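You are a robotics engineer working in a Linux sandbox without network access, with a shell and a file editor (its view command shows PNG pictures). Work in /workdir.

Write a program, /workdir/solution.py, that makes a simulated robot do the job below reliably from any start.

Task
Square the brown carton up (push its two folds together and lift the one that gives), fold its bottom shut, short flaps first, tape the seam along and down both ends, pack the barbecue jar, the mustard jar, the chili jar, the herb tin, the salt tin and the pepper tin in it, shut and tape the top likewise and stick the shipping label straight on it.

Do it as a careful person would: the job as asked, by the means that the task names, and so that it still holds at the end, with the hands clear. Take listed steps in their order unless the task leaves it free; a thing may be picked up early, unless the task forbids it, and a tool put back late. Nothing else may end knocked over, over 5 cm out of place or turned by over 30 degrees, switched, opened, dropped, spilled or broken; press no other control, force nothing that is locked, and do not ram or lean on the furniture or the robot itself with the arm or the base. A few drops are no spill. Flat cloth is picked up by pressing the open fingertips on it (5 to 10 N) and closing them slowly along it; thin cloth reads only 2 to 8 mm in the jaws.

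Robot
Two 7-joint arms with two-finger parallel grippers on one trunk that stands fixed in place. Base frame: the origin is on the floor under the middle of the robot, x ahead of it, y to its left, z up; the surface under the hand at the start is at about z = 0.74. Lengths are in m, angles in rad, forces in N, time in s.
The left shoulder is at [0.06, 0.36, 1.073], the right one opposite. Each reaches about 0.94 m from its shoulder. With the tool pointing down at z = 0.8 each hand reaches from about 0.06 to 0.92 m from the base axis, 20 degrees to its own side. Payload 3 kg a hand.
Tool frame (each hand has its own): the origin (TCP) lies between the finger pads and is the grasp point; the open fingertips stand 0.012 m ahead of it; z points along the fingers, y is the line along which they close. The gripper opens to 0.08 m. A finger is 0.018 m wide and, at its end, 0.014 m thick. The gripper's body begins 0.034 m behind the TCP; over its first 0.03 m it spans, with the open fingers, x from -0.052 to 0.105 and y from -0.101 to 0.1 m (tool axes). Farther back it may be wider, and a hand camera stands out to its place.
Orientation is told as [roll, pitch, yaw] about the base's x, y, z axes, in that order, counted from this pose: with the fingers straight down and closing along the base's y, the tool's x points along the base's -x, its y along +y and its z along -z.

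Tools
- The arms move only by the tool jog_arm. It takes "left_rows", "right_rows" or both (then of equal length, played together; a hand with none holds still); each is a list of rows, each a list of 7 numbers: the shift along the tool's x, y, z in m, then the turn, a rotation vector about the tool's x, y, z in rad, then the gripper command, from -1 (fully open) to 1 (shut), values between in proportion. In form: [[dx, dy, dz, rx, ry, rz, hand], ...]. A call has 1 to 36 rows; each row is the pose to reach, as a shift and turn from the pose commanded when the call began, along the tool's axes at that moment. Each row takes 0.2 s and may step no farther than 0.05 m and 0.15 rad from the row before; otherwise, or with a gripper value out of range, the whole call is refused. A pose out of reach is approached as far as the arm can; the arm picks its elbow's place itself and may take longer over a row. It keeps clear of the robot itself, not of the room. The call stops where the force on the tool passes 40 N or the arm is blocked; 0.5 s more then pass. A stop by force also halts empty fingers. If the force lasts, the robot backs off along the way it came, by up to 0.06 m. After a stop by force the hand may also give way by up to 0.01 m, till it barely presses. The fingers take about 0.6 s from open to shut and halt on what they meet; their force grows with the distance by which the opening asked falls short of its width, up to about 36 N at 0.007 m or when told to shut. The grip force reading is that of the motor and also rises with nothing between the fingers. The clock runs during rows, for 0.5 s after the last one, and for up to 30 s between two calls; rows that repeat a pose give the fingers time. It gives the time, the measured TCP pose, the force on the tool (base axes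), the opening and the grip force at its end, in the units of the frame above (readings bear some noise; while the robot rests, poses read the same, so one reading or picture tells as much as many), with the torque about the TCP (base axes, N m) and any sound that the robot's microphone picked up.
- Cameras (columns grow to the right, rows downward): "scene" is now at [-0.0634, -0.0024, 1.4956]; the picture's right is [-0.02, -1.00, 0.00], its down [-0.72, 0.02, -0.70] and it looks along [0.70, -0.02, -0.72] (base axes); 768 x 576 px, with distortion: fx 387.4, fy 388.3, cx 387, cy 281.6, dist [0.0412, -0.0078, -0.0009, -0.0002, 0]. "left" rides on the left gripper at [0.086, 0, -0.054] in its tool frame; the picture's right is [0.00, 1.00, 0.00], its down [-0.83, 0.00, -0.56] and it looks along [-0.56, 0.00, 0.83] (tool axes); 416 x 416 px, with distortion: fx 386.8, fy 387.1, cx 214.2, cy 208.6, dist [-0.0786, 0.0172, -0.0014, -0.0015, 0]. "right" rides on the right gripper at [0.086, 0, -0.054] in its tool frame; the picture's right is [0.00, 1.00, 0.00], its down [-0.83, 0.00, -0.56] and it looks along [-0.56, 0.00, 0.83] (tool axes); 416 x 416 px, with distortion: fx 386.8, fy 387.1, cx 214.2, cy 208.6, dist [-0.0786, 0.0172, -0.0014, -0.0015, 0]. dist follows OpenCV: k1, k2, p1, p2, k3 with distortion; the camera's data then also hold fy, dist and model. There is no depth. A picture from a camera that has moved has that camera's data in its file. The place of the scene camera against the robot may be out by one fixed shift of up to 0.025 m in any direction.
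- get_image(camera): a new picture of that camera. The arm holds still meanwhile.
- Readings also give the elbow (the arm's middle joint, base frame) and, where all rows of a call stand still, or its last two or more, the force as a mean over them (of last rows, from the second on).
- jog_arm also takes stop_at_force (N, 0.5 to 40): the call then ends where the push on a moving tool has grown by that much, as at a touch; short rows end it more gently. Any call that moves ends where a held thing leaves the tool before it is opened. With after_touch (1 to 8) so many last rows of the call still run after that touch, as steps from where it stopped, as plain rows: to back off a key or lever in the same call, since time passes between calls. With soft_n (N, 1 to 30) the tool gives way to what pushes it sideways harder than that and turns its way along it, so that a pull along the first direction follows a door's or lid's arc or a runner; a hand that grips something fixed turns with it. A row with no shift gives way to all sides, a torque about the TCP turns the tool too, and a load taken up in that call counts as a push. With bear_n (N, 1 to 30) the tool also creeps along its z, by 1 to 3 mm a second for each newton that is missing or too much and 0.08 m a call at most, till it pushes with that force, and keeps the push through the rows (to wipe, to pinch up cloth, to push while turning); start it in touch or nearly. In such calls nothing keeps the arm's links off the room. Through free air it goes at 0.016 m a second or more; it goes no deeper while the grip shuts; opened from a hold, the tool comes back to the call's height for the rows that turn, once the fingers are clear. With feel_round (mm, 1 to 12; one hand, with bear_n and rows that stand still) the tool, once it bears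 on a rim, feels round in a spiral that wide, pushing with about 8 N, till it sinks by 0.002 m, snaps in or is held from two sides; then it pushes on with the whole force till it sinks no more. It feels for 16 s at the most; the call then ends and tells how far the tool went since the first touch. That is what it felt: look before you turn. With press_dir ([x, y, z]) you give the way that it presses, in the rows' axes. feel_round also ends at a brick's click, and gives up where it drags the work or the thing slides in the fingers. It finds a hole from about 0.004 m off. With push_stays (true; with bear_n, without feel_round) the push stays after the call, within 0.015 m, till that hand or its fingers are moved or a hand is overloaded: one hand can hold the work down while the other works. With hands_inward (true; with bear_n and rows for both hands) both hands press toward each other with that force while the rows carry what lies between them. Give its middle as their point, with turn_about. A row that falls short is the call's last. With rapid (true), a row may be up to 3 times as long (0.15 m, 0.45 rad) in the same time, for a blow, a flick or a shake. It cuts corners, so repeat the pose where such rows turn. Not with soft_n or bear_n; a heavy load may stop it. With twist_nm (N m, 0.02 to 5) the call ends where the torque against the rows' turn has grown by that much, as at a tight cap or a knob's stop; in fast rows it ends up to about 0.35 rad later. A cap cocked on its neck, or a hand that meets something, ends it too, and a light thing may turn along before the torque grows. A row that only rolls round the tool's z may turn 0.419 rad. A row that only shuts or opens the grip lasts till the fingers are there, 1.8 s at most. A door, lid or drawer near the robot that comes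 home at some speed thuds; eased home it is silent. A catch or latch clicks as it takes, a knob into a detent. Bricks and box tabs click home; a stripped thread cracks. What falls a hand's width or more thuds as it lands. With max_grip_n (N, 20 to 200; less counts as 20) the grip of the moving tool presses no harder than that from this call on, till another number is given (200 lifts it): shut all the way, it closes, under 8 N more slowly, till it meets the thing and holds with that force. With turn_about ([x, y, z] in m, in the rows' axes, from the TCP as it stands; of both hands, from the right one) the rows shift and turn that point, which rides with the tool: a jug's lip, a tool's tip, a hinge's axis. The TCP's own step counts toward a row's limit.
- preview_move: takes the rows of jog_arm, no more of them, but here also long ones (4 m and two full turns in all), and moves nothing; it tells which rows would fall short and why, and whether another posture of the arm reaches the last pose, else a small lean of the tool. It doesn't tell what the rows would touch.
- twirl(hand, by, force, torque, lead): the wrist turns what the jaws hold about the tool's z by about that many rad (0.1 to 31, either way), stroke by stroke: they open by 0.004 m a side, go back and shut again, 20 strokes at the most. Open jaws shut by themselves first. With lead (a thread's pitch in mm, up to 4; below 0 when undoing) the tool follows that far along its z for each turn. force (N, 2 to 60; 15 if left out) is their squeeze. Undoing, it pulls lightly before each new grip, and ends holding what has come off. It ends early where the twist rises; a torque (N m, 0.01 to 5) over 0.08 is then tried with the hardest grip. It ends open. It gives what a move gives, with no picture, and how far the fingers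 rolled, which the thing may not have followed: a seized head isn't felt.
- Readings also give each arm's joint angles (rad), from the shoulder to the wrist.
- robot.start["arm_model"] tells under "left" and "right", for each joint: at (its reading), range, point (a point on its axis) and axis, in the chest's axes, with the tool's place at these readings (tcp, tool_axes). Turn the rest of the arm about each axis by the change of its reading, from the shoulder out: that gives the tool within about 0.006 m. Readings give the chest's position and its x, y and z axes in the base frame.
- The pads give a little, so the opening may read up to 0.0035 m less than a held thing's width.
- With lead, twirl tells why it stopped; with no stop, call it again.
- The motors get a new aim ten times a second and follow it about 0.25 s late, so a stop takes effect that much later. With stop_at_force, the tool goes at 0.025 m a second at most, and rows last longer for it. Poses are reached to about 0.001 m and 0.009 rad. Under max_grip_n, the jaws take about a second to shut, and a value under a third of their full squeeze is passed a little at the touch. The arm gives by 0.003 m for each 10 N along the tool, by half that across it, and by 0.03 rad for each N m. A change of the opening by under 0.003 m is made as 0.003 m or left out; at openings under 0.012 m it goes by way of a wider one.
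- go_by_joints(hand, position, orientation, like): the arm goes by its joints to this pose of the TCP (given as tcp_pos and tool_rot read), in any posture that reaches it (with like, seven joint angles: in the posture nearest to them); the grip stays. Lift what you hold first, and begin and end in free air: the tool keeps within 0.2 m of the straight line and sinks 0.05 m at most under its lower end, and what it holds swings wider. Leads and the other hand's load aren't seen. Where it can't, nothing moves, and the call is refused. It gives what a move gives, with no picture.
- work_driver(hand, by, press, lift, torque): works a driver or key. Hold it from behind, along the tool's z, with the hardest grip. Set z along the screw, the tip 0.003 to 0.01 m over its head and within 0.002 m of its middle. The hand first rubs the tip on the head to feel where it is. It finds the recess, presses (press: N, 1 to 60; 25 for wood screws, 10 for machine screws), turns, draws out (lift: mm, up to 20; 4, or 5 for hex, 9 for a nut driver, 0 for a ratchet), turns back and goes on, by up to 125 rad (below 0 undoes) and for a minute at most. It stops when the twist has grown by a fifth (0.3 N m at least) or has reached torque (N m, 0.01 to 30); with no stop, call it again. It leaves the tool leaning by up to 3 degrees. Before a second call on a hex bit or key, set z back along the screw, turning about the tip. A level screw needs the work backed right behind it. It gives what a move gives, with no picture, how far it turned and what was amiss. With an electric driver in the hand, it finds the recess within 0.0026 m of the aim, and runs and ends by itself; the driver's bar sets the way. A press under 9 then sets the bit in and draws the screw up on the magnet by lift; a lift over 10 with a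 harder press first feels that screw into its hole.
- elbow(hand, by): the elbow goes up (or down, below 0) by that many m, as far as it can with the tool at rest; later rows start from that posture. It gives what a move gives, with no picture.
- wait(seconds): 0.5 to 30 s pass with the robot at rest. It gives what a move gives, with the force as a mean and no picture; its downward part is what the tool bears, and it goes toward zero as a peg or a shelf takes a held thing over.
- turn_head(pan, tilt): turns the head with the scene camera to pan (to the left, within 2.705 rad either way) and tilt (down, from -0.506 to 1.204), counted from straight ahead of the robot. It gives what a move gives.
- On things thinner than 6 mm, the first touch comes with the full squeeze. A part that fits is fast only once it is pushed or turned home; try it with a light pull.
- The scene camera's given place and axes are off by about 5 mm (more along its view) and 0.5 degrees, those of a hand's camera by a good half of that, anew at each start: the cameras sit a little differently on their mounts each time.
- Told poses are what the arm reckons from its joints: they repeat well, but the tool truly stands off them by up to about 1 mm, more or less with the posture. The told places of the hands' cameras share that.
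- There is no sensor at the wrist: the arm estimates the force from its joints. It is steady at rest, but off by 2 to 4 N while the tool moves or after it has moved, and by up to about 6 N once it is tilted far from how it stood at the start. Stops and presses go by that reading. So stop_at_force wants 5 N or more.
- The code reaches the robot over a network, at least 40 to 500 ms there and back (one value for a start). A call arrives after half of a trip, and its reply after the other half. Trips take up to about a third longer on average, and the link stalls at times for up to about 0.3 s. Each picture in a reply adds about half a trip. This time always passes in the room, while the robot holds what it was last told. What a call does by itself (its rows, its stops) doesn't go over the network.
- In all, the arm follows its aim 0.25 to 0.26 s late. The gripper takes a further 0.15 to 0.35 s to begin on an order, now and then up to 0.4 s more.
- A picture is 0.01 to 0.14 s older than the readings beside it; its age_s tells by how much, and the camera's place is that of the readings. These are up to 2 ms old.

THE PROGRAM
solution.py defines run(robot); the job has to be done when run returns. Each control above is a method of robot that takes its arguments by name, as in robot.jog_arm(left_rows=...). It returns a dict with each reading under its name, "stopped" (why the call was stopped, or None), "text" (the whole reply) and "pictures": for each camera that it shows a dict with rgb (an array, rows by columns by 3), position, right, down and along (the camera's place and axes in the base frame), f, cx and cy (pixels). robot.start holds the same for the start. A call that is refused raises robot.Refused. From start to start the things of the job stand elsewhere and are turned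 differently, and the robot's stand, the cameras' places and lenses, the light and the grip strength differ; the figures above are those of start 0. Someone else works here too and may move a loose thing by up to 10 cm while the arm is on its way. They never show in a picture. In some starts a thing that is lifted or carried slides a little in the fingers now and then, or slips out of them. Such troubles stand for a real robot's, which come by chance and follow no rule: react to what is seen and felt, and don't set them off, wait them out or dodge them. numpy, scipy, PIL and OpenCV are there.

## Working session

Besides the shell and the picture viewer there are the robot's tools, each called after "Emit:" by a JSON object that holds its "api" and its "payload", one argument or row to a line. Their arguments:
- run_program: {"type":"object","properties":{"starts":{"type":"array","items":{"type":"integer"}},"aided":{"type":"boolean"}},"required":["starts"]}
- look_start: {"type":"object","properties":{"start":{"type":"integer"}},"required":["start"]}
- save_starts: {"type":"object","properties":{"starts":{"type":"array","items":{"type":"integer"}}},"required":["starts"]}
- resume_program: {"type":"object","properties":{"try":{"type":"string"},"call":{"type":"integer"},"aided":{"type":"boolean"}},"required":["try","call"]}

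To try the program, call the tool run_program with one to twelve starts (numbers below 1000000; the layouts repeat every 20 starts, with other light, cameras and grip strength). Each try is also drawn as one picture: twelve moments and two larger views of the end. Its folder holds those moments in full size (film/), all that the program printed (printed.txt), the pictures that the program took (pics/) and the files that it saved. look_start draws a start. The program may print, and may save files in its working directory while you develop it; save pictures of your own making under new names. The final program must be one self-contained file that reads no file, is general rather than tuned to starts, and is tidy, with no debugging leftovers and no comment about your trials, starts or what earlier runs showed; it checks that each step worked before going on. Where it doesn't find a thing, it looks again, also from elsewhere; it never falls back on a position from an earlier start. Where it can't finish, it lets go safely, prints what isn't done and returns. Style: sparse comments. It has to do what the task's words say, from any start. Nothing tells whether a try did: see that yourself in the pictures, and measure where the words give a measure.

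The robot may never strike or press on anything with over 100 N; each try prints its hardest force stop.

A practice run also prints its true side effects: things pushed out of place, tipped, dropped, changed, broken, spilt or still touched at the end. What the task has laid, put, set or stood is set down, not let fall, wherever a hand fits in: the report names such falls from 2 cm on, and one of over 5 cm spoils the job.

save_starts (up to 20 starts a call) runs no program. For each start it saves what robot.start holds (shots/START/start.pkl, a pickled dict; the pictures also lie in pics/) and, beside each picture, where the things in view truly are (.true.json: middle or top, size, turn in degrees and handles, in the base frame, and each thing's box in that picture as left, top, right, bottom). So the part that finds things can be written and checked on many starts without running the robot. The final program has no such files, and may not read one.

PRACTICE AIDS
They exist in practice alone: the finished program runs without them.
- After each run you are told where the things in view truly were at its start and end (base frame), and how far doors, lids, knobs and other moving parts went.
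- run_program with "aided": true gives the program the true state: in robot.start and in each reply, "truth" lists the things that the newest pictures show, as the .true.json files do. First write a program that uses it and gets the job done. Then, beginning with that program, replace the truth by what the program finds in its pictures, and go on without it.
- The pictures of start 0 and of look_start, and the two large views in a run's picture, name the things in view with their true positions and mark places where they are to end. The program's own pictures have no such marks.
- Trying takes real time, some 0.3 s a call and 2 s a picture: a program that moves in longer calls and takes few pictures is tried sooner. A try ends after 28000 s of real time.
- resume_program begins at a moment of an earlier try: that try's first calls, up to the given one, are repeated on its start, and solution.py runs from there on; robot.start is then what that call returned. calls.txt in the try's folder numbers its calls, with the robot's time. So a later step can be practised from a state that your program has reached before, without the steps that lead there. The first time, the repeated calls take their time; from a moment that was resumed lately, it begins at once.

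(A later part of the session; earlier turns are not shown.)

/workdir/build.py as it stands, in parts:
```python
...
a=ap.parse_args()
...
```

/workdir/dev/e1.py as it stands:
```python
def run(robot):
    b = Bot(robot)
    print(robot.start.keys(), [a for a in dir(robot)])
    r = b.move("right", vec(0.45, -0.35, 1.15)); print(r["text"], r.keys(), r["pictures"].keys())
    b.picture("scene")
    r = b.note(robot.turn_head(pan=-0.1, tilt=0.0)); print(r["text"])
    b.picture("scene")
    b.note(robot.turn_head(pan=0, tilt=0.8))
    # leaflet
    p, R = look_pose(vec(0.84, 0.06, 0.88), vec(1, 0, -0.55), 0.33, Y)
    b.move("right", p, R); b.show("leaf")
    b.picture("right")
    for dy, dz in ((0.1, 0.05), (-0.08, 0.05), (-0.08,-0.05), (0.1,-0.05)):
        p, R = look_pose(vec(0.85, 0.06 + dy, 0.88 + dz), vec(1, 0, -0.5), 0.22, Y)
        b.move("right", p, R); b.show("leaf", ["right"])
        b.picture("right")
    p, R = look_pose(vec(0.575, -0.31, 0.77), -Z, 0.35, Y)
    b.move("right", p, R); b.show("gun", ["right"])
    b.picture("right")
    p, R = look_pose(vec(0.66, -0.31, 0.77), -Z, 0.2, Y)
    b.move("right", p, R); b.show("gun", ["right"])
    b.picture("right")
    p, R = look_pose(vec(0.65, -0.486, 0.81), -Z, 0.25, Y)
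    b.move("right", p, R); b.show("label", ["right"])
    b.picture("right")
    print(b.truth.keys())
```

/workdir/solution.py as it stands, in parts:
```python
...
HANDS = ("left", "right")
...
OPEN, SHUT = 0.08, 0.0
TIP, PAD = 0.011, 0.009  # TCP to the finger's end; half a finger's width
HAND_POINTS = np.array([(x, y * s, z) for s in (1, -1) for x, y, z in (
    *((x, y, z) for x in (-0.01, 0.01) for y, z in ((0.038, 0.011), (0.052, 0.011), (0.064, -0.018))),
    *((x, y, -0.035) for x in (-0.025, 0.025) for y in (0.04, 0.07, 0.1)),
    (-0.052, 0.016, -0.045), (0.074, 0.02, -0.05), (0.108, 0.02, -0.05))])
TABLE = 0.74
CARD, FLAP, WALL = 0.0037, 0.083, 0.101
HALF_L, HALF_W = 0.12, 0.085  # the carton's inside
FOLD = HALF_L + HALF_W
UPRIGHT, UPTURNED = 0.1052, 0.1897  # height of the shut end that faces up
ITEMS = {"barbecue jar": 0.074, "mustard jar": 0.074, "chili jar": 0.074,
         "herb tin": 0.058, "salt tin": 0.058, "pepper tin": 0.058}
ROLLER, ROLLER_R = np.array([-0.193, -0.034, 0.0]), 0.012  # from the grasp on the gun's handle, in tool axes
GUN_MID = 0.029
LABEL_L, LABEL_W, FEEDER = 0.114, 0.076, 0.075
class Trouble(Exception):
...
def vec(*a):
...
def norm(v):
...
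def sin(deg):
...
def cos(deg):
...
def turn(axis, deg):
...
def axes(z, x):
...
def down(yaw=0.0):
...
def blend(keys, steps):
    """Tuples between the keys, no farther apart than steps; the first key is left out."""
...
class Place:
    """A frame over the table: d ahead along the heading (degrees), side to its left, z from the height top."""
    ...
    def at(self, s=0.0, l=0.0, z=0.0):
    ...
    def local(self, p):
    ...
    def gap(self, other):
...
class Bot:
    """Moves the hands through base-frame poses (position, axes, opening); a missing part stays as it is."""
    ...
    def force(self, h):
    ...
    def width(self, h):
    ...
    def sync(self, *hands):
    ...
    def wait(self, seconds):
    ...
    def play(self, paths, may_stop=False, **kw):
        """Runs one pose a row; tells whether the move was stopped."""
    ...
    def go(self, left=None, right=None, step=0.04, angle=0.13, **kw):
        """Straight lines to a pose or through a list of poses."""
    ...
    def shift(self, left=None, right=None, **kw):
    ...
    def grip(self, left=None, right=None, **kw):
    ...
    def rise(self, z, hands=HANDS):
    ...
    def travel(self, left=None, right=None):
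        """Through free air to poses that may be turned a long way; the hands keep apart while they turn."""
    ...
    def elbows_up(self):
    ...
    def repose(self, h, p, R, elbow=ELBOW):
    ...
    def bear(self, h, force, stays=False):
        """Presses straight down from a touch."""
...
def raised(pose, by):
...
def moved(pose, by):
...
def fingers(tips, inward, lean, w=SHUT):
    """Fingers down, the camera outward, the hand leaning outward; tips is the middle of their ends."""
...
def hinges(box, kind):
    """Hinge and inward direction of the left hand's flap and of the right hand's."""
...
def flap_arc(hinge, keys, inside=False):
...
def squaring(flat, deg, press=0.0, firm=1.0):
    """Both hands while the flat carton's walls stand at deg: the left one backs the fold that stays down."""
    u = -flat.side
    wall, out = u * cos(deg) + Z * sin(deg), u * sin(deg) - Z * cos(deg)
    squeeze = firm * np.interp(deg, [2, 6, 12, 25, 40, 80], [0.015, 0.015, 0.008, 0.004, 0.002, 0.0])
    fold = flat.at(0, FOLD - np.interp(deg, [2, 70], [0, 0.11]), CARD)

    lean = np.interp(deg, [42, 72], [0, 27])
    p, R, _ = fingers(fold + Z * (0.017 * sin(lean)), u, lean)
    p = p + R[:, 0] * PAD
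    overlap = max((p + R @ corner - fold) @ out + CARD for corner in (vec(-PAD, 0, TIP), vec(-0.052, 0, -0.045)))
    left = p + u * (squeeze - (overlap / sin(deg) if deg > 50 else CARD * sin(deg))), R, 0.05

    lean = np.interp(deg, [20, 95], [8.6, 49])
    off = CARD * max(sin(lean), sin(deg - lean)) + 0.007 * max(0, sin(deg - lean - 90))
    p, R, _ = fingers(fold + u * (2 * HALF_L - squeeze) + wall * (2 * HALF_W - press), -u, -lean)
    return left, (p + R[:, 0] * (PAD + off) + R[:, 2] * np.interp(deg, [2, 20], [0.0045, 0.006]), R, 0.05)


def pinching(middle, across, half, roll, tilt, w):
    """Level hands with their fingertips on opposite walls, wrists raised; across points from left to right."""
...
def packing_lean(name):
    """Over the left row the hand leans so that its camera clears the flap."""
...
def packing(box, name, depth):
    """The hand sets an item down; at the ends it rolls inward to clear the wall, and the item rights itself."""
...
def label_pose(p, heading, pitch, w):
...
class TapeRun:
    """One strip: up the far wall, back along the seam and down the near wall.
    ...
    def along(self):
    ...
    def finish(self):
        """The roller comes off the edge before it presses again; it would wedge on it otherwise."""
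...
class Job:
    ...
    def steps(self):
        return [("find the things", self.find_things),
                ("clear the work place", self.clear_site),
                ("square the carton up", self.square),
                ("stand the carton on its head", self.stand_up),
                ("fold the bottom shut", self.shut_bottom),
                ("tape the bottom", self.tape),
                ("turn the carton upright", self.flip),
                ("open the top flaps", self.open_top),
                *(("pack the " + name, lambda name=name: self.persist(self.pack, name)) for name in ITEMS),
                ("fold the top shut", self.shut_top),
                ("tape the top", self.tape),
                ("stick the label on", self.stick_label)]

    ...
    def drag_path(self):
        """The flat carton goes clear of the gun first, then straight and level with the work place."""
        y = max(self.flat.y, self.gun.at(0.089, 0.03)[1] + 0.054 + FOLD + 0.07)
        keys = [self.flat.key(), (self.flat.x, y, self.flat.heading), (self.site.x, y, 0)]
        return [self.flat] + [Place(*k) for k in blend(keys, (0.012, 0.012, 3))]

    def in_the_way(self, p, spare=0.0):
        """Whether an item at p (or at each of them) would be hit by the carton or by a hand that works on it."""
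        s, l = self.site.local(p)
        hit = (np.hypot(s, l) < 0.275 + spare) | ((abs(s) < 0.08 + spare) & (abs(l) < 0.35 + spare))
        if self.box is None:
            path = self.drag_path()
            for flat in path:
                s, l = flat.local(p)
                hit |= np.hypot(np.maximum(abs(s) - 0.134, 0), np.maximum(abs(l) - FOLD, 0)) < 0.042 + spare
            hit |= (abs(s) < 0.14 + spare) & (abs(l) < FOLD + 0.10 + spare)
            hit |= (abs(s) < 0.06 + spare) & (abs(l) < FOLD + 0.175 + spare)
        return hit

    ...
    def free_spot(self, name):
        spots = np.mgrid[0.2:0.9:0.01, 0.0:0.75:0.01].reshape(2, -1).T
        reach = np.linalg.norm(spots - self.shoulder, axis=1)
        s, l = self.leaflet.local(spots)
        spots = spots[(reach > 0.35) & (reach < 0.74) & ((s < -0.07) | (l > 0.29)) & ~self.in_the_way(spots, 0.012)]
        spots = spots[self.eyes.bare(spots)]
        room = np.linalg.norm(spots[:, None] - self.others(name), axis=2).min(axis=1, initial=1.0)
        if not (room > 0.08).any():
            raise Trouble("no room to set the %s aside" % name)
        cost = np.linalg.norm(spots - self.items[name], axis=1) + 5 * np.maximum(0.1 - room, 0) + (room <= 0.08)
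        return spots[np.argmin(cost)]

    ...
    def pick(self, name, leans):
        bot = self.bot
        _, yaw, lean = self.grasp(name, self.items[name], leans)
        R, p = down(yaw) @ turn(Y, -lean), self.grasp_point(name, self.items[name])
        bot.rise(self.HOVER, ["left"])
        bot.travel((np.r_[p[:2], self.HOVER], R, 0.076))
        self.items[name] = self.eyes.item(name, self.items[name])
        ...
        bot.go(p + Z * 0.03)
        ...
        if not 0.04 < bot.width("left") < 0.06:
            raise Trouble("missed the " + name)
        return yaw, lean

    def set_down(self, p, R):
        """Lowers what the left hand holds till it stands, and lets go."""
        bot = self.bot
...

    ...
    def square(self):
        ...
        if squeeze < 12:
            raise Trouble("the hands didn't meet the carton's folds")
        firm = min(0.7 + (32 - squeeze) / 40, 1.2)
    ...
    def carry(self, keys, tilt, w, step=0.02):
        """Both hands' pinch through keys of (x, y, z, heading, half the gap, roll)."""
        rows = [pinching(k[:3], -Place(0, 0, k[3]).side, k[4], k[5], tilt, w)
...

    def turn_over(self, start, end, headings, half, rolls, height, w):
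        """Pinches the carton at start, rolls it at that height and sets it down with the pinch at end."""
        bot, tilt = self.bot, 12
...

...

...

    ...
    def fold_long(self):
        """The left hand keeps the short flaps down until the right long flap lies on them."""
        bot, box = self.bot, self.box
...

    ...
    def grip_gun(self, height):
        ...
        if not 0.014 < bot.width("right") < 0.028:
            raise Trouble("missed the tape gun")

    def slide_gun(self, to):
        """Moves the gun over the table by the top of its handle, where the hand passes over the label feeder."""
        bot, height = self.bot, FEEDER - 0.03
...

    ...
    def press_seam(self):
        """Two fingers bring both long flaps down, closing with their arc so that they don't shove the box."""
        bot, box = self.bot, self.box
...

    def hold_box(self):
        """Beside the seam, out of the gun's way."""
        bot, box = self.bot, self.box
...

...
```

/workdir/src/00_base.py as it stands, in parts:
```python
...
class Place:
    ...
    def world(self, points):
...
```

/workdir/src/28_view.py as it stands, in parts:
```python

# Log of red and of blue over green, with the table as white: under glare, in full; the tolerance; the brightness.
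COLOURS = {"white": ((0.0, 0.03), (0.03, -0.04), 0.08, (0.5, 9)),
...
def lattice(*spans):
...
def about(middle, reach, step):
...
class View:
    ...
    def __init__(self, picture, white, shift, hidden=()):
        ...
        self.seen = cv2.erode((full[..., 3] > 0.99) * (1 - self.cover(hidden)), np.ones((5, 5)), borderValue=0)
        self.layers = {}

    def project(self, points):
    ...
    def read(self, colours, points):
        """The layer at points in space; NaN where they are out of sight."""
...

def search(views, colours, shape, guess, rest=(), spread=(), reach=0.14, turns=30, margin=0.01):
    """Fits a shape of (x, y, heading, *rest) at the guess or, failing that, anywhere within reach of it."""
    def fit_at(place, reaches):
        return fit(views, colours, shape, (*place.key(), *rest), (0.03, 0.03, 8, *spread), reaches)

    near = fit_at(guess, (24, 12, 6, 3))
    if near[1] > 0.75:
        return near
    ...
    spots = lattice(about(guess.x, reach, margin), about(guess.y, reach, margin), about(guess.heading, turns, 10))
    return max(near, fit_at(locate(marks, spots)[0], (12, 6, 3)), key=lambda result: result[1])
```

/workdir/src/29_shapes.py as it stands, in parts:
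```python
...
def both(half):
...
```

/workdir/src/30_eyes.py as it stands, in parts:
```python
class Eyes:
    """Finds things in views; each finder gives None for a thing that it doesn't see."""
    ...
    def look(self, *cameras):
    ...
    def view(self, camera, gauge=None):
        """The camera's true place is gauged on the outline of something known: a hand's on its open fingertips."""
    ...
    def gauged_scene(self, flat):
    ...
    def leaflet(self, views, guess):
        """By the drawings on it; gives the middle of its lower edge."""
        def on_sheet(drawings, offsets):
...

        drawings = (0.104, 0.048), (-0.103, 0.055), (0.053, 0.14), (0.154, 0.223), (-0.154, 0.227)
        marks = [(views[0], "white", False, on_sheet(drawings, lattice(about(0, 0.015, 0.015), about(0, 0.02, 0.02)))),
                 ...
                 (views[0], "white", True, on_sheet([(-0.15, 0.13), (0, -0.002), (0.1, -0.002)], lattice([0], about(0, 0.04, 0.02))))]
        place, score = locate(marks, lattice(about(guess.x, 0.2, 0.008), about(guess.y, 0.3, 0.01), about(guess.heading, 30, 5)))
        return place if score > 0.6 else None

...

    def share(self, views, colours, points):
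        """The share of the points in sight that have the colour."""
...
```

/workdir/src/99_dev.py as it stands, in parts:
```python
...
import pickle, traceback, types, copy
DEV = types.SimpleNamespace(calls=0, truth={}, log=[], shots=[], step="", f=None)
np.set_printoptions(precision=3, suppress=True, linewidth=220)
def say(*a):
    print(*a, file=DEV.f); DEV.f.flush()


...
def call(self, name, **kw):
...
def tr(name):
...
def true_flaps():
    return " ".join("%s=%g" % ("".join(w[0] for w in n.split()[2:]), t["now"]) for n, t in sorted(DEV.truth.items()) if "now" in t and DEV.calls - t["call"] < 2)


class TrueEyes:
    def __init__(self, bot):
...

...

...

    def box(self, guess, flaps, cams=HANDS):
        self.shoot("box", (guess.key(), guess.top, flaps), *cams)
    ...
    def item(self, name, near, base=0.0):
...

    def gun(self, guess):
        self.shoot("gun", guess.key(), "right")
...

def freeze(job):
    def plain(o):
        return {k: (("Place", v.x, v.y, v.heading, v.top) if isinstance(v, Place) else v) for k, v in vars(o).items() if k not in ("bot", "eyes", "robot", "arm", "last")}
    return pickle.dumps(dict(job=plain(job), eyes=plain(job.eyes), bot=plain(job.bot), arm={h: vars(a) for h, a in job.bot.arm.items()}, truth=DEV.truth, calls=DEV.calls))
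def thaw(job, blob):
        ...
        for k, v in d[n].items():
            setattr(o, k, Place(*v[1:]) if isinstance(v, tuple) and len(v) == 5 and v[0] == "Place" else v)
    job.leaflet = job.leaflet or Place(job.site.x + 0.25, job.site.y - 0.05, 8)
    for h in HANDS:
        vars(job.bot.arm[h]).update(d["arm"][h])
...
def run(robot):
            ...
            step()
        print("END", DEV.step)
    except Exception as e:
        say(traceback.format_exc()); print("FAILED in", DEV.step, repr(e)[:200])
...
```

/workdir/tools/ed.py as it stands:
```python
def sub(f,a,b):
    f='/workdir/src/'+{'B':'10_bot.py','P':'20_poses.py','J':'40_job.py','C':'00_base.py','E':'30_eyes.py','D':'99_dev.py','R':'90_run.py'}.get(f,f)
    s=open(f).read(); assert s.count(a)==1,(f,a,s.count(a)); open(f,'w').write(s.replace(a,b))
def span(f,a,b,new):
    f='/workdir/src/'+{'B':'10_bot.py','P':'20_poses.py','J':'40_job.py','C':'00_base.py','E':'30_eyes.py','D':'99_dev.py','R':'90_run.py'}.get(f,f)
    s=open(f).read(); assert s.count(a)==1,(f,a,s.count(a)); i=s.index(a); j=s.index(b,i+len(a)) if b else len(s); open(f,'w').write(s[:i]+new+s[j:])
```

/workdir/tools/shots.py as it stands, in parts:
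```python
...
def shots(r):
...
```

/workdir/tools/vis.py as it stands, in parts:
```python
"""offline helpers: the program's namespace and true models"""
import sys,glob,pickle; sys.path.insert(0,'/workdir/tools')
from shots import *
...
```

```bash
cd /workdir && mkdir -p old && cp -r src old/src_053 && python3 - <<'E'
import sys; sys.path.insert(0,'/workdir/tools')
from ed import *
sub('C','''ROLLER, ROLLER_R =''','''STANDING, FLARED, OPENED = (0, 0, 0, 0), (-60, -60, 0, 0), (-60, -60, -67, -67)  # degrees inward: long, then short flaps
TUCKED, FOLDED, CLOSED = (-60, -60, 64, 64), (44, 44, 90, 90), (90, 90, 90, 90)
ROLLER, ROLLER_R =''')
span('E','    def box(self','    def gun(self','''    def box(self, views, guess):
        """Where the outline doesn't fit the flaps that are expected, other angles are tried for each."""
        def fitted(how, place, flaps):
            return how(views, "card, tape", partial(box_shape, guess.top), place, (0, *flaps), (2, *(15 if a < 88 else 1 for a in flaps)))

        q, share = fitted(search, guess, guess.flaps)
        for k, deg in lattice(range(4), (-60, 0, 45, 90)) if share < 0.75 else ():
            other = fitted(fit_at, Place(*q[:3]), np.where(np.arange(4) == k, deg, q[4:]))
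            if other[1] > share + 0.03:
                q, share = other
        return Place(*q[:3], guess.top, q[4:]) if share > 0.55 else None

''')
sub('28_view.py','''def search(views, colours, shape, guess, rest=(), spread=(), reach=0.14, turns=30, margin=0.01):
    """Fits a shape of (x, y, heading, *rest) at the guess or, failing that, anywhere within reach of it."""
    def fit_at(place, reaches):
        return fit(views, colours, shape, (*place.key(), *rest), (0.03, 0.03, 8, *spread), reaches)

    near = fit_at(guess, (24, 12, 6, 3))
''','''def fit_at(views, colours, shape, place, rest, spread, reaches=(24, 12, 6, 3)):
    return fit(views, colours, shape, (*place.key(), *rest), (0.03, 0.03, 8, *spread), reaches)


def search(views, colours, shape, guess, rest=(), spread=(), reach=0.14, turns=30, margin=0.01):
    """Fits a shape of (x, y, heading, *rest) at the guess or, failing that, anywhere within reach of it."""
    near = fit_at(views, colours, shape, guess, rest, spread)
''')
sub('28_view.py','''    return max(near, fit_at(locate(marks, spots)[0], (12, 6, 3)), key=lambda result: result[1])''',
'''    far = fit_at(views, colours, shape, locate(marks, spots)[0], rest, spread, (12, 6, 3))
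    return near if near[1] >= far[1] else far''')
span('E','''        drawings = (0.104''','''        place, score = locate(marks''','''        drawings = (0.104, 0.048), (-0.103, 0.06), (0.053, 0.14), (0.154, 0.223), (-0.154, 0.227)
        paper = (0.17, 0.05), (0.035, 0.05), (-0.035, 0.05), (-0.175, 0.05), (-0.15, 0.135), (0.1, -0.005), (-0.1, -0.005)
        marks = [(views[0], "card, tape", True, on_sheet(drawings, lattice(about(0, 0.018, 0.018), about(0, 0.024, 0.024)))),
                 (views[0], "white", True, on_sheet(paper, lattice(both(0.006), both(0.006))))]
''')
span('E','    def share(self',None,'''    def taped(self, views, points):
        """The share of the points that show tape in some view."""
        return np.mean(np.fmax.reduce([view.read("tape", points) for view in views]) > 0.3)
''')
E
cat > src/40_job.py <<'E'


class Job:
    """Every step looks first and can be taken up again after a trouble."""

    GRASP_DEPTH = 0.005
    HOVER = TABLE + 0.22

    def __init__(self, robot):
        self.bot = Bot(robot)
        self.eyes = Eyes(self.bot)
        self.shoulder = self.bot.arm["left"].point[1, :2]
        self.items, self.packed = {}, []
        self.table = self.leaflet = self.flat = self.site = self.box = self.gun = self.gun_home = self.label = None
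        self.held = None

    def steps(self):
        return [("find the things", self.find_things),
                ("clear the work place", self.clear_site),
                ("square the carton up", self.square),
                ("stand the carton on its head", self.stand_up),
                ("turn the carton to the work place", self.line_up),
                ("fold the bottom shut", partial(self.shut, 112)),
                ("tape the bottom", self.tape),
                ("put the tape gun back", self.tidy_gun),
                ("turn the carton upright", self.flip),
                ("open the top flaps", self.open_top),
                *(("pack the " + name, partial(self.pack, name)) for name in ITEMS),
                ("fold the top shut", partial(self.shut, 103)),
                ("tape the top", self.tape),
                ("put the tape gun back again", self.tidy_gun),
                ("stick the label on", self.stick_label),
                ("take the hands away", self.park)]

    def attempt(self, name, step):
        for _ in range(4):
            try:
                step()
                return True
            except (Trouble, self.bot.robot.Refused) as trouble:
                print("%s: %s" % (name, trouble))
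            try:
                self.let_go()
            except (Trouble, self.bot.robot.Refused) as trouble:
                print("letting go: %s" % trouble)
        return False

    def let_go(self):
        """Puts down what the hands hold and lifts them clear."""
        bot = self.bot
        bot.sync(*HANDS)
        if self.held and bot.width("left") > 0.04:
            p, R = self.held
            bot.rise(p[2] + 0.18, ["left"])
            bot.travel((p + Z * 0.18, R))
            self.set_down(p, R)
        self.held = None
        armed = self.gun_home and bot.w["right"] == SHUT and bot.width("right") > 0.014
        hands = ["left"] if armed else HANDS
        bot.go(**{h: [(None, None, min(bot.width(h) + 0.02, OPEN))] * 2 for h in hands})
        bot.shift(**{h: (Z - bot.R[h][:, 2]) * 0.03 for h in hands}, step=0.02, may_stop=True)
        bot.rise(TABLE + 0.3, hands)
        if armed:
            roller = bot.p["right"] + bot.R["right"] @ ROLLER
            bot.shift(right=self.box.d * 0.02 * np.sign(self.box.local(roller)[0]), may_stop=True)
            bot.shift(right=Z * max(self.box.at(z=0.07)[2] - roller[2], 0))
            self.return_gun()

    # Finding things

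    def park(self):
        self.bot.rise(1.06)
        self.bot.travel((vec(0.3, 0.5, 1.13), down()), (vec(0.3, -0.5, 1.13), down()))

    def seek(self, what, guess, stand, cameras, see, close=0.04):
        """Looks from a stand over the thing till it is where it was expected; else from higher up, then with the head."""
        for _ in range(4):
            stand(guess)
            found = see(self.eyes.look(*cameras), guess)
            if found and found.gap(guess) < close:
                return found
            if not found:
                self.bot.shift(**{h: Z * 0.12 for h in cameras}, may_stop=True)
                found = see(self.eyes.look(*cameras), guess)
            if not found:
                self.park()
                found = see(self.eyes.look("scene"), guess)
            guess = found or guess
        raise Trouble("can't find " + what)

    def survey(self, what, see):
        """With the head, turned another way each time that it sees nothing."""
        for pan, tilt in ((0, 0.85), (0.3, 0.95), (-0.3, 0.95)):
            self.bot.call("turn_head", pan=pan, tilt=tilt)
            found = see(self.eyes.look("scene"))
            if found:
                return found
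        raise Trouble("can't find " + what)

    def find_things(self):
        eyes = self.eyes
        self.park()
        self.flat = self.survey("the carton", lambda views: eyes.flat(views, Place(0.52, 0)))
        self.find_flat()
        self.park()
        views = [eyes.gauged_scene(self.flat)]

        def find(what, see):
            return see(views) or self.survey(what, see)

        table = self.table = find("the table", lambda v: eyes.table(v, Place(self.flat.x - 0.2, self.flat.y - 0.05)))
        self.gun = find("the tape gun", lambda v: eyes.gun(v, Place(*table.at(0.25, -0.3)[:2]), 0.3))
        self.leaflet = find("the leaflet", lambda v: eyes.leaflet(v, Place(*table.at(0.5)[:2])))
        beside_gun = Place(*self.gun.at(0.08, -0.17)[:2])
        self.label = eyes.label(views, beside_gun) or beside_gun
        self.items = {name: find("the " + name, lambda v: eyes.item(v, name, self.item_spots())).xy for name in ITEMS}

        x = float(np.clip(min(max(table.x + 0.22, 0.5), self.leaflet.x - 0.225), 0.46, 0.57))
        y = float(np.clip(self.flat.y, np.interp(x, [0.46, 0.51, 0.53, 0.57], [-0.02, -0.06, -0.06, -0.03]), 0.03))
        self.site = Place(x, y, 28 - (x - 0.52) * 140 - (y + 0.03) * 70)  # where both arms reach every side

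    def find_flat(self):
        def stand(flat):
            self.bot.rise(1.0)
            self.bot.travel(*((vec(flat.x - 0.15, flat.y + s * 0.14, 1.07), down(), OPEN) for s in (1, -1)))

        self.flat = self.seek("the flat carton", self.flat, stand, HANDS, self.eyes.flat, 0.06)

    def stand_over(self, box, lateral=0.165, up=0.216):
        if box.heading > 60:
            box, up = Place(box.x, box.y, 0, box.top), up + 0.06
        self.bot.rise(box.at(z=up - 0.1)[2])
        self.bot.travel(*((box.at(0, s * lateral, up), axes(-Z, s * box.side), OPEN) for s in (1, -1)))

    def stand_beside(self, box):
        self.bot.travel(right=(box.at(0, -0.27, 0.2), turn(box.d, 12) @ axes(-Z, -box.side), OPEN))

    def find_tube(self):
        self.box = self.seek("the squared carton", self.box, partial(self.stand_over, lateral=0.2, up=0.36), HANDS, self.eyes.tube)

    def find_box(self, flaps=None, cameras=HANDS):
        box = self.box
        box = Place(*box.key(), box.top, box.flaps if flaps is None else flaps)
        self.box = self.seek("the carton", box, self.stand_over if cameras == HANDS else self.stand_beside, cameras, self.eyes.box)

    def find_gun(self):
        def stand(gun):
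            self.bot.rise(self.HOVER, ["right"])
            self.bot.travel(right=(gun.at(0, 0, 0.25), down(gun.heading), 0.06))

        self.gun = self.seek("the tape gun", self.gun, stand, ["right"], self.eyes.gun)

    def find_label(self):
        def stand(label):
            self.bot.rise(self.HOVER, ["right"])
            self.bot.travel(right=(label.at(-0.04, 0, FEEDER + 0.18), down(label.heading), 0.06))

        self.label = self.seek("the label", self.label, stand, ["right"], self.eyes.label)

    def item_spots(self):
        spots = self.table.world(lattice(np.arange(0, TABLE_DEPTH, 0.005), np.arange(-0.3, TABLE_HALF, 0.005), [0]))[:, :2]
        return spots[self.gun.local(spots)[1] > 0.1]

    def find_item(self, name, leans):
        """Also notes where its neighbours are."""
        spots = self.item_spots()

        def see(views, _):
            for other in set(self.items) - {name, *self.packed}:
                found = self.eyes.item(views, other, spots[np.linalg.norm(spots - self.items[other], axis=1) < 0.13])
                if found and views[0].on_hand:
                    self.items[other] = found.xy
            return self.eyes.item(views, name, spots)

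        self.items[name] = self.seek("the " + name, Place(*self.items[name]), lambda place: self.hover(name, place.xy, leans),
                                     ["left"], see).xy

    # Jars and tins

    def drag_path(self):
        """The flat carton goes clear of the gun first, then straight and level with the work place."""
        y = max(self.flat.y, self.gun.at(0.089, 0.03)[1] + 0.054 + FOLD + 0.07)
        keys = [self.flat.key(), (self.flat.x, y, self.flat.heading), (self.site.x, y, 0)]
        return [self.flat] + [Place(*k) for k in blend(keys, (0.012, 0.012, 3))]

    def in_the_way(self, p, spare=0.0):
        """Whether an item at p (or at each of them) would be hit by the carton or by a hand that works on it."""
        s, l = self.site.local(p)
        hit = (np.hypot(s, l) < 0.275 + spare) | ((abs(s) < 0.08 + spare) & (abs(l) < 0.35 + spare))
        if self.box is None:
            for flat in self.drag_path():
                s, l = flat.local(p)
                hit |= np.hypot(np.maximum(abs(s) - 0.134, 0), np.maximum(abs(l) - FOLD, 0)) < 0.042 + spare
            hit |= (abs(s) < 0.14 + spare) & (abs(l) < FOLD + 0.10 + spare)
            hit |= (abs(s) < 0.06 + spare) & (abs(l) < FOLD + 0.175 + spare)
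        return hit

    def others(self, name):
        return np.array([p for n, p in self.items.items() if n != name and n not in self.packed]).reshape(-1, 2)

    def free_spot(self, name):
        spots = self.table.world(lattice(np.arange(0.06, TABLE_DEPTH - 0.1, 0.01), np.arange(0, TABLE_HALF - 0.06, 0.01), [0]))[:, :2]
        reach = np.linalg.norm(spots - self.shoulder, axis=1)
        s, l = self.leaflet.local(spots)
        spots = spots[(reach > 0.35) & (reach < 0.74) & ((s < -0.07) | (l > 0.29)) & ~self.in_the_way(spots, 0.012)]
        room = np.linalg.norm(spots[:, None] - self.others(name), axis=2).min(axis=1, initial=1.0)
        if not (room > 0.08).any():
            raise Trouble("no room to set the %s aside" % name)
        cost = np.linalg.norm(spots - self.items[name], axis=1) + 5 * np.maximum(0.1 - room, 0) + (room <= 0.08)
        return spots[np.argmin(cost)]

    def grasp_point(self, name, p):
        return np.r_[p, TABLE + ITEMS[name] - self.GRASP_DEPTH]

    def grasp(self, name, p, leans, like=-50):
        """How much room the hand lacks at an item at p, and the yaw and lean at which it lacks least."""
        rest = [(q, TABLE + ITEMS[n]) for n, q in self.items.items() if n != name and n not in self.packed]
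        bearing = math.degrees(math.atan2(*(p - self.shoulder)[::-1]))

        def lack(yaw, lean):
            R = down(yaw) @ turn(Y, -lean)
            points = self.grasp_point(name, p) + HAND_POINTS @ R.T
            gaps = [np.hypot(np.maximum(np.linalg.norm(points[:, :2] - q, axis=1) - 0.026, 0),
                             np.maximum(points[:, 2] - top, 0)).min() for q, top in rest]
            s, l = self.leaflet.local(points)
            gaps.append(np.maximum(0.577 * (points[:, 2] - TABLE) - s, abs(l) - 0.21).min() - 0.012)
            if self.box is not None:
                s, l = self.box.local(points)
                gaps.append(np.maximum(abs(s) - 0.2, abs(l) - 0.165).min())
            reach = norm(p - 0.21 * R[:2, 2] - self.shoulder)
            return max(0.008 - min(gaps), 0) + max(0.325 - reach, reach - 0.78, 0)

        options = [(lack(yaw, lean), yaw, lean) for yaw in bearing + np.arange(-170, 81, 10) for lean in leans]
        return min(options, key=lambda o: 2e4 * o[0] + abs(o[1] - like) + 5 * abs(o[2]))

    def hover(self, name, p, leans):
        _, yaw, lean = self.grasp(name, p, leans)
        self.bot.rise(self.HOVER, ["left"])
        self.bot.travel((np.r_[p, self.HOVER], down(yaw) @ turn(Y, -lean), 0.076))
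        return yaw, lean

    def pick(self, name, leans):
        bot = self.bot
        yaw, lean = self.hover(name, self.items[name], leans)
        p = self.grasp_point(name, self.items[name])
        bot.go(p + Z * 0.03, stop_at_force=None)
        bot.go(p, stop_at_force=10)
        bot.grip(SHUT)
        if not 0.043 < bot.width("left") < 0.056:
            raise Trouble("missed the " + name)
        self.held = p, bot.R["left"]
        return yaw, lean

    def set_down(self, p, R):
        """Lowers what the left hand holds till it stands, and lets go."""
        bot = self.bot
        bot.go((p + Z * 0.018, R), step=0.03)
        bot.go(p - Z * 0.003, step=0.003, stop_at_force=6, may_stop=True)
        bot.grip(max(bot.width("left"), 0.049) + 0.009)
        self.held = None
        bot.go([bot.p["left"] + Z * 0.02 - R[:, 1] * R[2, 1] * 0.02, np.r_[p[:2] - R[:2, 2] * 0.03, self.HOVER]])

    def set_aside(self, name):
        leans = range(-25, 26, 5)
        self.find_item(name, leans)
        spot = self.free_spot(name)
        yaw, lean = self.pick(name, leans)
        start = self.bot.p["left"]
        R = down(self.grasp(name, spot, [lean], yaw)[1]) @ turn(Y, -lean)
        way = start[:2] + np.linspace(0, 1, 30)[:, None] * (spot - start[:2])
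        crowded = np.linalg.norm(way[:, None] - self.others(name), axis=2).min(initial=1.0) < 0.1
        lift = Z * (0.09 if crowded else 0.025)
        end = np.r_[spot, start[2]]
        self.bot.go([start + lift] * 2 + [(end + lift, R)] * 2, step=0.03)
        self.items[name] = spot
        self.set_down(end, R)

    def awkward(self, name):
        return self.grasp(name, self.items[name], [packing_lean(name)])[0] > 0.004

    def clear_site(self):
        for name in sorted(self.items, key=lambda n: -self.items[n][1]):
            if self.in_the_way(self.items[name]) or self.awkward(name):
                self.set_aside(name)

    def is_packed(self, name):
        """Whether the left hand's camera sees it standing in the carton."""
        inside = self.box.world(lattice(about(0, 0.099, 0.003), about(0, 0.063, 0.003), [0]))[:, :2]
        return self.eyes.item(self.eyes.look("left"), name, inside, 0.006) is not None

    def pack(self, name):
        bot, leans = self.bot, [packing_lean(name)]
        self.stand_beside(self.box)
        self.find_item(name, leans)
        if self.awkward(name):
            self.set_aside(name)
            self.find_item(name, leans)
        self.pick(name, leans)
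        high = TABLE + 0.17 + ITEMS[name]
        bot.rise(high, ["left"])
        self.find_box(cameras=["right"])
        p, R = packing(self.box, name, self.GRASP_DEPTH)
        bot.travel((np.r_[p[:2], high], R))
        self.set_down(p, R)
        if not self.is_packed(name):
            raise Trouble("it doesn't stand in the carton")
        self.packed.append(name)

    # The carton

    def drag(self):
        bot, path = self.bot, self.drag_path()
        if path[0].gap(path[-1]) < 0.01 and abs(path[0].heading) < 4:
            return
        left, right = ([(flat.at(0, s * 0.11, z + 0.009), axes(-Z, s * flat.side), 0.03) for flat in path]
                       for s, z in ((1, 0.0107), (-1, 0.0137)))
        bot.travel(raised(left[0], 0.16), raised(right[0], 0.16))
        bot.go(raised(left[0], 0.012), raised(right[0], 0.012))
        bot.go([left[0]] * 2 + left, [right[0]] * 2 + right, step=0.006)
        self.flat = path[-1]
        self.find_flat()
        if self.flat.gap(path[-1]) > 0.025 or abs(self.flat.heading) > 8:
            raise Trouble("the carton didn't come along")

    def square(self):
        bot, self.box = self.bot, None
        self.find_flat()
        self.drag()
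        flat = self.flat

        def sweep(degrees, press):
            bot.play({"right": [squaring(flat, deg, press)[1] for deg in degrees]})

        left, right = squaring(flat, 2, firm=0.7)
        outside = moved(left, flat.side * 0.022), moved(right, -flat.side * 0.022)
        bot.travel(*(raised(pose, 0.16) for pose in outside))
        bot.go(*(raised(pose, 0.02) for pose in outside))
        bot.go(*outside, step=0.01)
        bot.go(left, right, step=0.003)
        squeeze = (bot.force("left") - bot.force("right")) @ flat.side / 2
        if squeeze < 12:
            raise Trouble("the hands didn't meet the carton's folds")
        firm = min(0.7 + (32 - squeeze) / 40, 1.2)
        rising = [squaring(flat, deg, firm=firm) for deg in np.r_[2, 2, 2, 3.5:14:1.5, 16:107:3]]
        bot.play(dict(zip(HANDS, zip(*rising))))
        bot.go(right=squaring(flat, 107, 0.005)[1], step=0.002)
        p = bot.p["left"]
        bot.go([p + flat.side * 0.03 + Z * 0.02, p + flat.side * 0.07 + Z * 0.1,
                (p + flat.side * 0.22 + Z * 0.24, down(-45))])
        sweep(np.r_[110:134:3], 0.005)
        bot.wait(28)  # the creases need time to take the bend
        sweep(np.r_[131:99:-3], 0.001)
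        sweep(np.r_[98:87:-3], -0.004)
        p = bot.p["right"]
        bot.go(right=[p - flat.side * 0.05 + Z * 0.03, p - flat.side * 0.08 + Z * 0.1], step=0.015)
        self.box = Place(*flat.at(0, FOLD - 0.11 - HALF_L)[:2], flat.heading)
        self.find_tube()

    def carry(self, keys, tilt, w, step=0.02):
        """Both hands' pinch through keys of (x, y, z, heading, half the gap, roll)."""
        rows = [pinching(k[:3], -Place(0, 0, k[3]).side, k[4], k[5], tilt, w)
                for k in blend(keys, (step, step, step, 3, 0.004, 6))]
        self.bot.play(dict(zip(HANDS, zip(*rows))))

    def turn_over(self, start, end, headings, half, rolls, height, w):
        """Pinches the carton at start, rolls it at that height and sets it down with the pinch at end."""
        bot, tilt = self.bot, 12
        wide, tight = half + 0.022, half - 0.007

        def key(p, k, gap, z=None):
            return (*p[:2], p[2] if z is None else z, headings[k], gap, rolls[k])

        beside = pinching(start, -Place(0, 0, headings[0]).side, wide, rolls[0], tilt, w)
        bot.travel(*(raised(pose, 0.2) for pose in beside))
        bot.elbows_up()
        bot.go(*beside)
        self.carry([key(start, 0, wide), key(start, 0, tight)], tilt, w)
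        self.carry([key(start, 0, tight), key(start, 0, tight, start[2] + 0.02), key(start, 0, tight, TABLE + height),
                    key(end, 1, tight, TABLE + height)], tilt, w, 0.012)
        bot.elbows_up()
        self.carry([key(end, 1, tight, TABLE + height), key(end, 1, tight, end[2] + 0.012)], tilt, w, 0.012)
        self.carry([key(end, 1, tight, end[2] + 0.012), key(end, 1, tight, end[2] - 0.002)], tilt, w, 0.003)
        self.carry([key(end, 1, tight, end[2] - 0.002), key(end, 1, wide)], tilt, w)
        bot.shift(Z * 0.2, Z * 0.2)

    def stand_up(self):
        site, height = self.site, 0.135
        if not self.box.top:
            self.find_tube()
            tube, ahead = self.box, height - HALF_W - CARD
            self.turn_over(tube.at(z=height), vec(site.x + ahead, site.y, TABLE + FLAP + CARD / 2 + WALL / 2),
                           (tube.heading, 0), HALF_L + CARD, (55, -35), 0.21, 0.05)
            self.box = Place(site.x, site.y, 90, UPTURNED, STANDING)
        self.find_box()

    def line_up(self):
        """By the two short flaps."""
        bot, site = self.bot, self.site

        def hold(box, w, up=0.0):
            return [(box.at(s * (HALF_L + CARD / 2), 0, 0.061 + up), axes(-Z, s * box.side), w) for s in (1, -1)]

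        self.find_box()
        path = [Place(*k, UPTURNED, STANDING) for k in blend([self.box.key(), site.key()], (0.015, 0.015, 5))]
        bot.travel(*hold(self.box, 0.04, 0.08))
        bot.go(*hold(self.box, 0.04), step=0.02)
        bot.grip(SHUT, SHUT)
        bot.play(dict(zip(HANDS, zip(*(hold(box, SHUT) for box in path)))))
        bot.grip(0.03, 0.03)
        self.box = path[-1]
        self.find_box()
        if self.box.gap(site) > 0.02 or abs(self.box.heading - site.heading) > 6:
            raise Trouble("the carton didn't come along")

    def flip(self):
        site, height = self.site, 0.104
        if self.box.top == UPTURNED:
            self.find_box()
            box = self.box
            self.turn_over(box.at(z=height - box.top), site.at(z=UPTURNED - height), (box.heading, site.heading),
                           HALF_W + CARD, (180, 0), 0.2, 0.07)
            self.box = Place(*site.key(), UPRIGHT, STANDING)
        self.find_box()

    # Flaps

    def flare(self, kind):
        bot = self.bot
        keys = [(12, 0.068, 12), (-60, 0.068, 0), (-108 if kind == "long" else -118, 0.06, 0)]
        arcs = [flap_arc(hinge, keys, inside=True) for hinge in hinges(self.box, kind)]
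        bot.travel(*(raised(arc[0], 0.05) for arc in arcs))
        bot.go(*(arc[:1] + arc + arc[-1:] * 8 for arc in arcs), step=0.02)
        bot.go(*(raised(arc[-1], 0.12)[0] + n * 0.025 for arc, (_, n) in zip(arcs, hinges(self.box, kind))))

    def fold_short(self, deep):
        bot, pair = self.bot, hinges(self.box, "short")
        arcs = [flap_arc(hinge, [(min(rest, 0) - 3, 0.066, 0), (10, 0.066, 5), (55, 0.062, 10), (deep, 0.052, 15)])
                for hinge, rest in zip(pair, self.box.flaps[2:])]
        n = min(map(len, arcs))
        arcs = [[arc[k] for k in np.linspace(0, len(arc) - 1, n).round().astype(int)] for arc in arcs]
        outside = [moved(arc[0], -inward * 0.014) for arc, (_, inward) in zip(arcs, pair)]
        bot.travel(*(raised(pose, 0.05) for pose in outside))
        bot.go(*outside, step=0.02)
        bot.go(*arcs, step=0.02)
        bot.wait(20)
        bot.go(*(flap_arc(hinge, [(deep, 0.052, 15), (45, 0.062, 10)]) for hinge in pair))

    def fold_long(self):
        """The left hand keeps the short flaps down until the right long flap lies on them."""
        bot, box = self.bot, self.box
        pair = hinges(box, "long")
        end = (90, 0.056, 42)
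        arcs = [flap_arc(hinge, [(rest - 2, 0.064, 20), (0, 0.064, 30), (40, 0.056, 42), end])
                for hinge, rest in zip(pair, box.flaps[:2])]
        outside = [moved(arc[0], -inward * 0.025) for arc, (_, inward) in zip(arcs, pair)]
        holder = fingers(box.at(0, 0.045, -0.009), -box.side, 10, OPEN)
        bot.travel(raised(holder, 0.1), raised(outside[1], 0.07))
        bot.go(raised(holder, 0.06), outside[1], step=0.025)
        bot.go(holder, step=0.01)
        bot.go(right=arcs[1], step=0.015)
        bot.go([moved(holder, Z * 0.075 + box.side * 0.015), raised(outside[0], 0.08), outside[0]])
        bot.go(arcs[0], step=0.015)
        bot.wait(25)
        bot.go(*(flap_arc(hinge, [end, (20, 0.058, 42)]) for hinge in pair))

    def expect(self, state, what):
        self.find_box(state)
        if np.any(abs(self.box.flaps - state) > (18, 18, 28, 28)):
            raise Trouble("the flaps aren't " + what)

    def shut(self, deep):
        self.find_box()
        if min(self.box.flaps[:2]) < 26:
            if max(self.box.flaps[:2]) > -42:
                self.flare("long")
                self.expect((*FLARED[:2], *self.box.flaps[2:]), "out of the way")
            if min(self.box.flaps[2:]) < 36:
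                self.fold_short(deep)
                self.expect(TUCKED, "tucked in")
            self.fold_long()
            self.expect(FOLDED, "folded")

    def open_top(self):
        self.find_box()
        if max(self.box.flaps[:2]) > -42:
            self.flare("long")
            self.expect((*FLARED[:2], *self.box.flaps[2:]), "open")
        self.flare("short")
        self.expect(OPENED, "open")

    # Tape

    def grip_gun(self, height):
        bot = self.bot
        bot.go(right=(self.gun.at(z=0.066), down(self.gun.heading), 0.06))
        bot.go(right=self.gun.at(z=height), stop_at_force=15)
        bot.grip(right=SHUT)
        if not 0.014 < bot.width("right") < 0.028:
            raise Trouble("missed the tape gun")

    def slide_gun(self, to):
        """Moves the gun over the table by the top of its handle, where the hand passes over the label feeder."""
        bot, height = self.bot, FEEDER - 0.03
        self.grip_gun(height)
        bot.go(right=(to.at(z=height), down(to.heading)), step=0.008, angle=0.06)
        bot.grip(right=0.06)
        self.gun = to

    def feeder_overlap(self, gun):
        s, l = gun.local(self.label.world(lattice(about(0.026, 0.06, 0.01), about(0, 0.06, 0.01), [0])))
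        return max(0.0, 0.11 + l[abs(s) < 0.045].max(initial=-1.0))

    def take_gun(self):
        self.find_label()
        self.find_gun()
        self.gun_home, aside = self.gun_home or self.gun, self.feeder_overlap(self.gun)
        if aside:
            self.slide_gun(Place(*self.gun.at(0, aside)[:2], self.gun.heading))
            self.find_gun()
        self.grip_gun(GUN_MID)
        self.bot.go(right=self.gun.at(z=self.box.top + 0.13), step=0.03)

    def return_gun(self):
        bot, home = self.bot, self.gun_home
        gun = self.gun = Place(*home.at(0, self.feeder_overlap(home))[:2], home.heading)
        bot.travel(right=(gun.at(z=self.box.top + 0.1), down(gun.heading)))
        bot.go(right=gun.at(z=GUN_MID + 0.018))
        bot.go(right=gun.at(z=GUN_MID - 0.002), step=0.003, stop_at_force=8, may_stop=True)
        bot.grip(right=0.06)
        if gun.gap(home) > 0.015:
            self.slide_gun(home)

    def tidy_gun(self):
        def astray():
            self.find_gun()
            return self.gun.gap(self.gun_home) > 0.025 or abs(self.gun.heading - self.gun_home.heading) > 12

        if astray():
            self.take_gun()
            self.return_gun()
            if astray():
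                raise Trouble("it isn't in its place")
        self.gun_home = None

    def press_seam(self):
        """Two fingers bring both long flaps down, closing with their arc so that they don't shove the box."""
        bot, box = self.bot, self.box
        rest = min(*box.flaps[:2], 80)
        r = float(np.clip((HALF_W + CARD * cos(rest) - 0.038) / sin(rest), 0.055, 0.072))
        arc = [(box.at(-0.07, 0, TIP + r * cos(deg) + CARD * (sin(deg) - 1)), axes(-Z, -box.d),
                2 * (HALF_W - r * sin(deg) + CARD * cos(deg))) for deg in np.linspace(rest, 93, 16)]
        bot.travel(raised(arc[0], 0.06))
        bot.go(raised(arc[0], 0.012), step=0.02)
        bot.go(arc[0], step=0.005)
        bot.play({"left": [(p, R, w) for (p, R, _), (_, _, w) in zip(arc, arc[1:] + arc[-1:])]})
        bot.bear("left", 16, stays=True)

    def hold_box(self):
        """Beside the seam, out of the gun's way."""
        bot, box = self.bot, self.box
        pose = fingers(box.at(0, 0.06, 0.005), -box.side, 35, 0.075)
        bot.go([bot.p["left"] + Z * 0.03, moved(pose, Z * 0.06 + box.side * 0.05), raised(pose, 0.008)])
        bot.go(pose, step=0.004)
        bot.bear("left", 20, stays=True)

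    def is_taped(self):
        """Along the seam and down both ends."""
        self.find_box()
        bot, box = self.bot, self.box
        if min(box.flaps) < 80:
            return False
        bot.travel(*((box.at(s * 0.2, 0, 0.13), axes(-Z, s * box.d)) for s in (1, -1)))
        views = self.eyes.look(*HANDS)
        parts = [lattice(about(0, 0.11, 0.005), both(0.008), [0]),
                 *(lattice([s], both(0.008), about(-0.024, 0.016, 0.004)) for s in both(HALF_L + CARD))]
        return all(self.eyes.taped(views, box.world(part)) > 0.9 for part in parts)

    def tape(self):
        bot = self.bot
        if self.is_taped():
            return
        self.stand_beside(self.box)
        self.press_seam()
        self.find_box(CLOSED, ["right"])
        self.take_gun()
        strip = TapeRun(bot, self.box)
        strip.start()
        self.hold_box()
        strip.along()
        strip.finish()
        bot.shift(left=Z * 0.1 + self.box.side * 0.05)
        self.return_gun()
        if not self.is_taped():
            raise Trouble("the tape doesn't cover the seam and both ends")

    # Label

    def take_label(self):
        bot = self.bot
        self.find_label()
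        label = self.label
        edge = label_pose(label.at(0.007 - LABEL_L / 2, 0, FEEDER + 0.011), label.heading, 42, 0.04)
        bot.travel(right=moved(edge, Z * 0.08 - label.d * 0.04))
        bot.go(right=[moved(edge, -label.d * 0.04)] * 2 + [edge], step=0.015)
        bot.go(right=[(None, None, w) for w in (0.03, 0.02, 0.01, SHUT, SHUT)])
        bot.go(right=[edge[0] + Z * z - label.d * back for z, back in ((0.02, 0.005), (0.06, 0.01), (0.2, 0.02))], step=0.01)
        self.eyes.look("right", "scene")

    def stick_label(self):
        bot = self.bot
        self.find_box()
        box = self.box
        self.take_label()
        far = box.at(LABEL_L / 2 + 0.008, -0.04)

        def laying(up, pitch, r=0.112):
            return label_pose(far + r * (Z * sin(up) - box.d * cos(up)) - Z * 0.001, box.heading, pitch, SHUT)

        pin = fingers(far - box.d * 0.02 + Z * 0.003, -box.d, 15)
        bot.travel(moved(pin, Z * 0.1 + box.d * 0.08 + box.side * 0.05))
        bot.repose("right", *raised(laying(66, 56), 0.08)[:2], -0.3)
        bot.go(right=raised(laying(66, 56), 0.02))
        bot.go(right=[laying(66, 56), laying(45, 56), laying(25, 56, 0.109)], step=0.008)
        bot.go(raised(pin, 0.015))
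        bot.go(pin, step=0.005)
        bot.bear("left", 10, stays=True)
        bot.grip(right=0.012)
        bot.shift(right=-box.d * 0.025, step=0.003)
        bot.shift(right=Z * 0.1 - box.d * 0.03 - box.side * 0.1)
        bot.travel(right=(vec(0.35, -0.45, 1.1), down()))
        dabs = []
        for s in np.arange(0.011, LABEL_L, 0.0185):
            pose = fingers(far - box.d * s, -box.d, 0, 0.025)
            dabs += [raised(pose, 0.012), raised(pose, -0.003), raised(pose, -0.003), raised(pose, 0.012)]
        bot.go([raised(pin, 0.015)] + dabs, step=0.008)
        self.find_box()
        self.eyes.label(self.eyes.look(*HANDS), Place(*self.box.at(0, -0.04)[:2], self.box.heading), UPRIGHT, 0.06)
E
sed -i 's/, stop_at_force=None)/)/' src/40_job.py
cat > src/90_run.py <<'E'


def run(robot):
    job = Job(robot)
    steps = job.steps()
    for k, (name, step) in enumerate(steps):
        if not job.attempt(name, step):
            print("Not done: " + ", ".join(name for name, _ in steps[k:]))
            return
E
python3 - <<'E'
import sys; sys.path.insert(0,'/workdir/tools')
from ed import *
sub('28_view.py','''        self.layers = {}
''','''        self.layers, self.on_hand = {}, len(hidden) > 0
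''')
span('D','class TrueEyes','def freeze','''def true_place(kind, guess, args):
    fresh = lambda n: tr(n) if tr(n) and DEV.calls - tr(n)["call"] < 2 else None
    t = fresh({"gun": "red tape gun", "label": "shipping label", "leaflet": "leaflet", "item": guess}.get(kind, "brown carton inside")) if kind != "table" else None
    if not t:
        return None
    if kind == "flat":
        h = t["yaw"] + 90; return Place(*Place(*t["top"][:2], h).at(0.045, -0.085)[:2], h)
    if kind == "tube":
        h = t["yaw"] + 90; return Place(*Place(*t["top"][:2], h).at(0.045)[:2], h)
    if kind == "box":
        return Place(*t["top"][:2], (t["yaw"] - guess.heading + 90) % 180 - 90 + guess.heading)
    if kind == "gun":
        return Place(*Place(*t["handles"][0][:2], t["yaw"]).at(0.04)[:2], t["yaw"])
    if kind == "leaflet":
        return Place(*Place(*t["centre"][:2], t["yaw"] + 90).at(-0.075)[:2], t["yaw"] + 90)
    return Place(*t["centre"][:2], t["yaw"] + 90 if kind == "label" else 0)


_search, _locate, _fit = search, locate, fit
def search(*a, **k):
    r = _search(*a, **k); DEV.scores.append("S%.2f" % r[1]); return r
def locate(*a, **k):
    r = _locate(*a, **k); DEV.scores.append("L%.2f" % r[1]); return r
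def fit(*a, **k):
    r = _fit(*a, **k); DEV.share = r[1]; return r


def watch(kind):
    plain = getattr(Eyes, kind)
    def finder(self, views, guess, *a, **k):
        DEV.scores = []
        f = plain(self, views, guess, *a, **k)
        t = true_place(kind, guess, a)
        if DEV.shots:
            for s in DEV.shots[-len(views):]:
                s.update(what=kind, guess=guess if isinstance(guess, str) else (guess.key(), guess.top, guess.flaps), shifts=copy.deepcopy(self.shifts), white=dict(self.white))
        err = "" if not (f and t) else "err %d mm %.1f deg" % (f.gap(t) * 1000, (f.heading - t.heading + 90) % 180 - 90)
        bad = f and t and f.gap(t) > (0.005 if views[0].on_hand and kind != "tube" else 0.02)
        if f or kind != "item" or (t and len(a[0]) > 3000):
            say("   see", kind, guess if kind == "item" else "", np.array(f.key()) if f else "NONE", *DEV.scores[-2:], "%.2f" % DEV.share, err, "BAD" if bad else "",
                *((np.round(f.flaps), "|", true_flaps()) if f and kind == "box" else ()))
        return f
    setattr(Eyes, kind, finder)
for kind in ("table", "flat", "tube", "box", "gun", "label", "leaflet", "item"):
    watch(kind)

_taped = Eyes.taped
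def taped(self, views, points):
    r = _taped(self, views, points); say("   see taped %.2f" % r); DEV.shots[-1]["what"] = DEV.shots[-2]["what"] = "tails"; return r
Eyes.taped = taped

_print = print
def print(*a, **k):
    if "file" not in k:
        say("!!", *a); a = (" ".join(map(str, a))[:150],)
    _print(*a, **k)


''')
sub('D','''    print(*a, file=DEV.f); DEV.f.flush()''','''    DEV.f.write(" ".join(map(str, a)) + "\\n"); DEV.f.flush()''')
sub('D','step="", f=None)','step="", f=None, scores=[], share=0)')
sub('D','("Place", v.x, v.y, v.heading, v.top)','("Place", v.x, v.y, v.heading, v.top, v.flaps)')
sub('D','''len(v) == 5 and v[0] == "Place" else v)
    job.leaflet = job.leaflet or Place(job.site.x + 0.25, job.site.y - 0.05, 8)
''','''len(v) == 6 and v[0] == "Place" else v)
''')
sub('D','''            step()
        print("END", DEV.step)''','''            if not job.attempt(name, step):
                raise Trouble("gave up")
        print("END", DEV.step)''')
sub('D','''for n, t in sorted(DEV.truth.items()) if "now" in t and DEV.calls - t["call"] < 2)''','''for n, t in sorted(DEV.truth.items()) if "now" in t and DEV.calls - t["call"] < 2 and abs(t["now"]) > 1.5 and abs(t["now"] - 90) > 1.5)''')
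E
./build.py && sed -n '/^def call/,/^Bot.call/p' src/99_dev.py | head -5; python3 -m pyflakes solution.py 2>/dev/null | head
```

```text
def call(self, name, **kw):
    DEV.calls += 1
    rep = _call(self, name, **kw)
    if name == "get_image":
        for t in rep.get("truth") or []:
```

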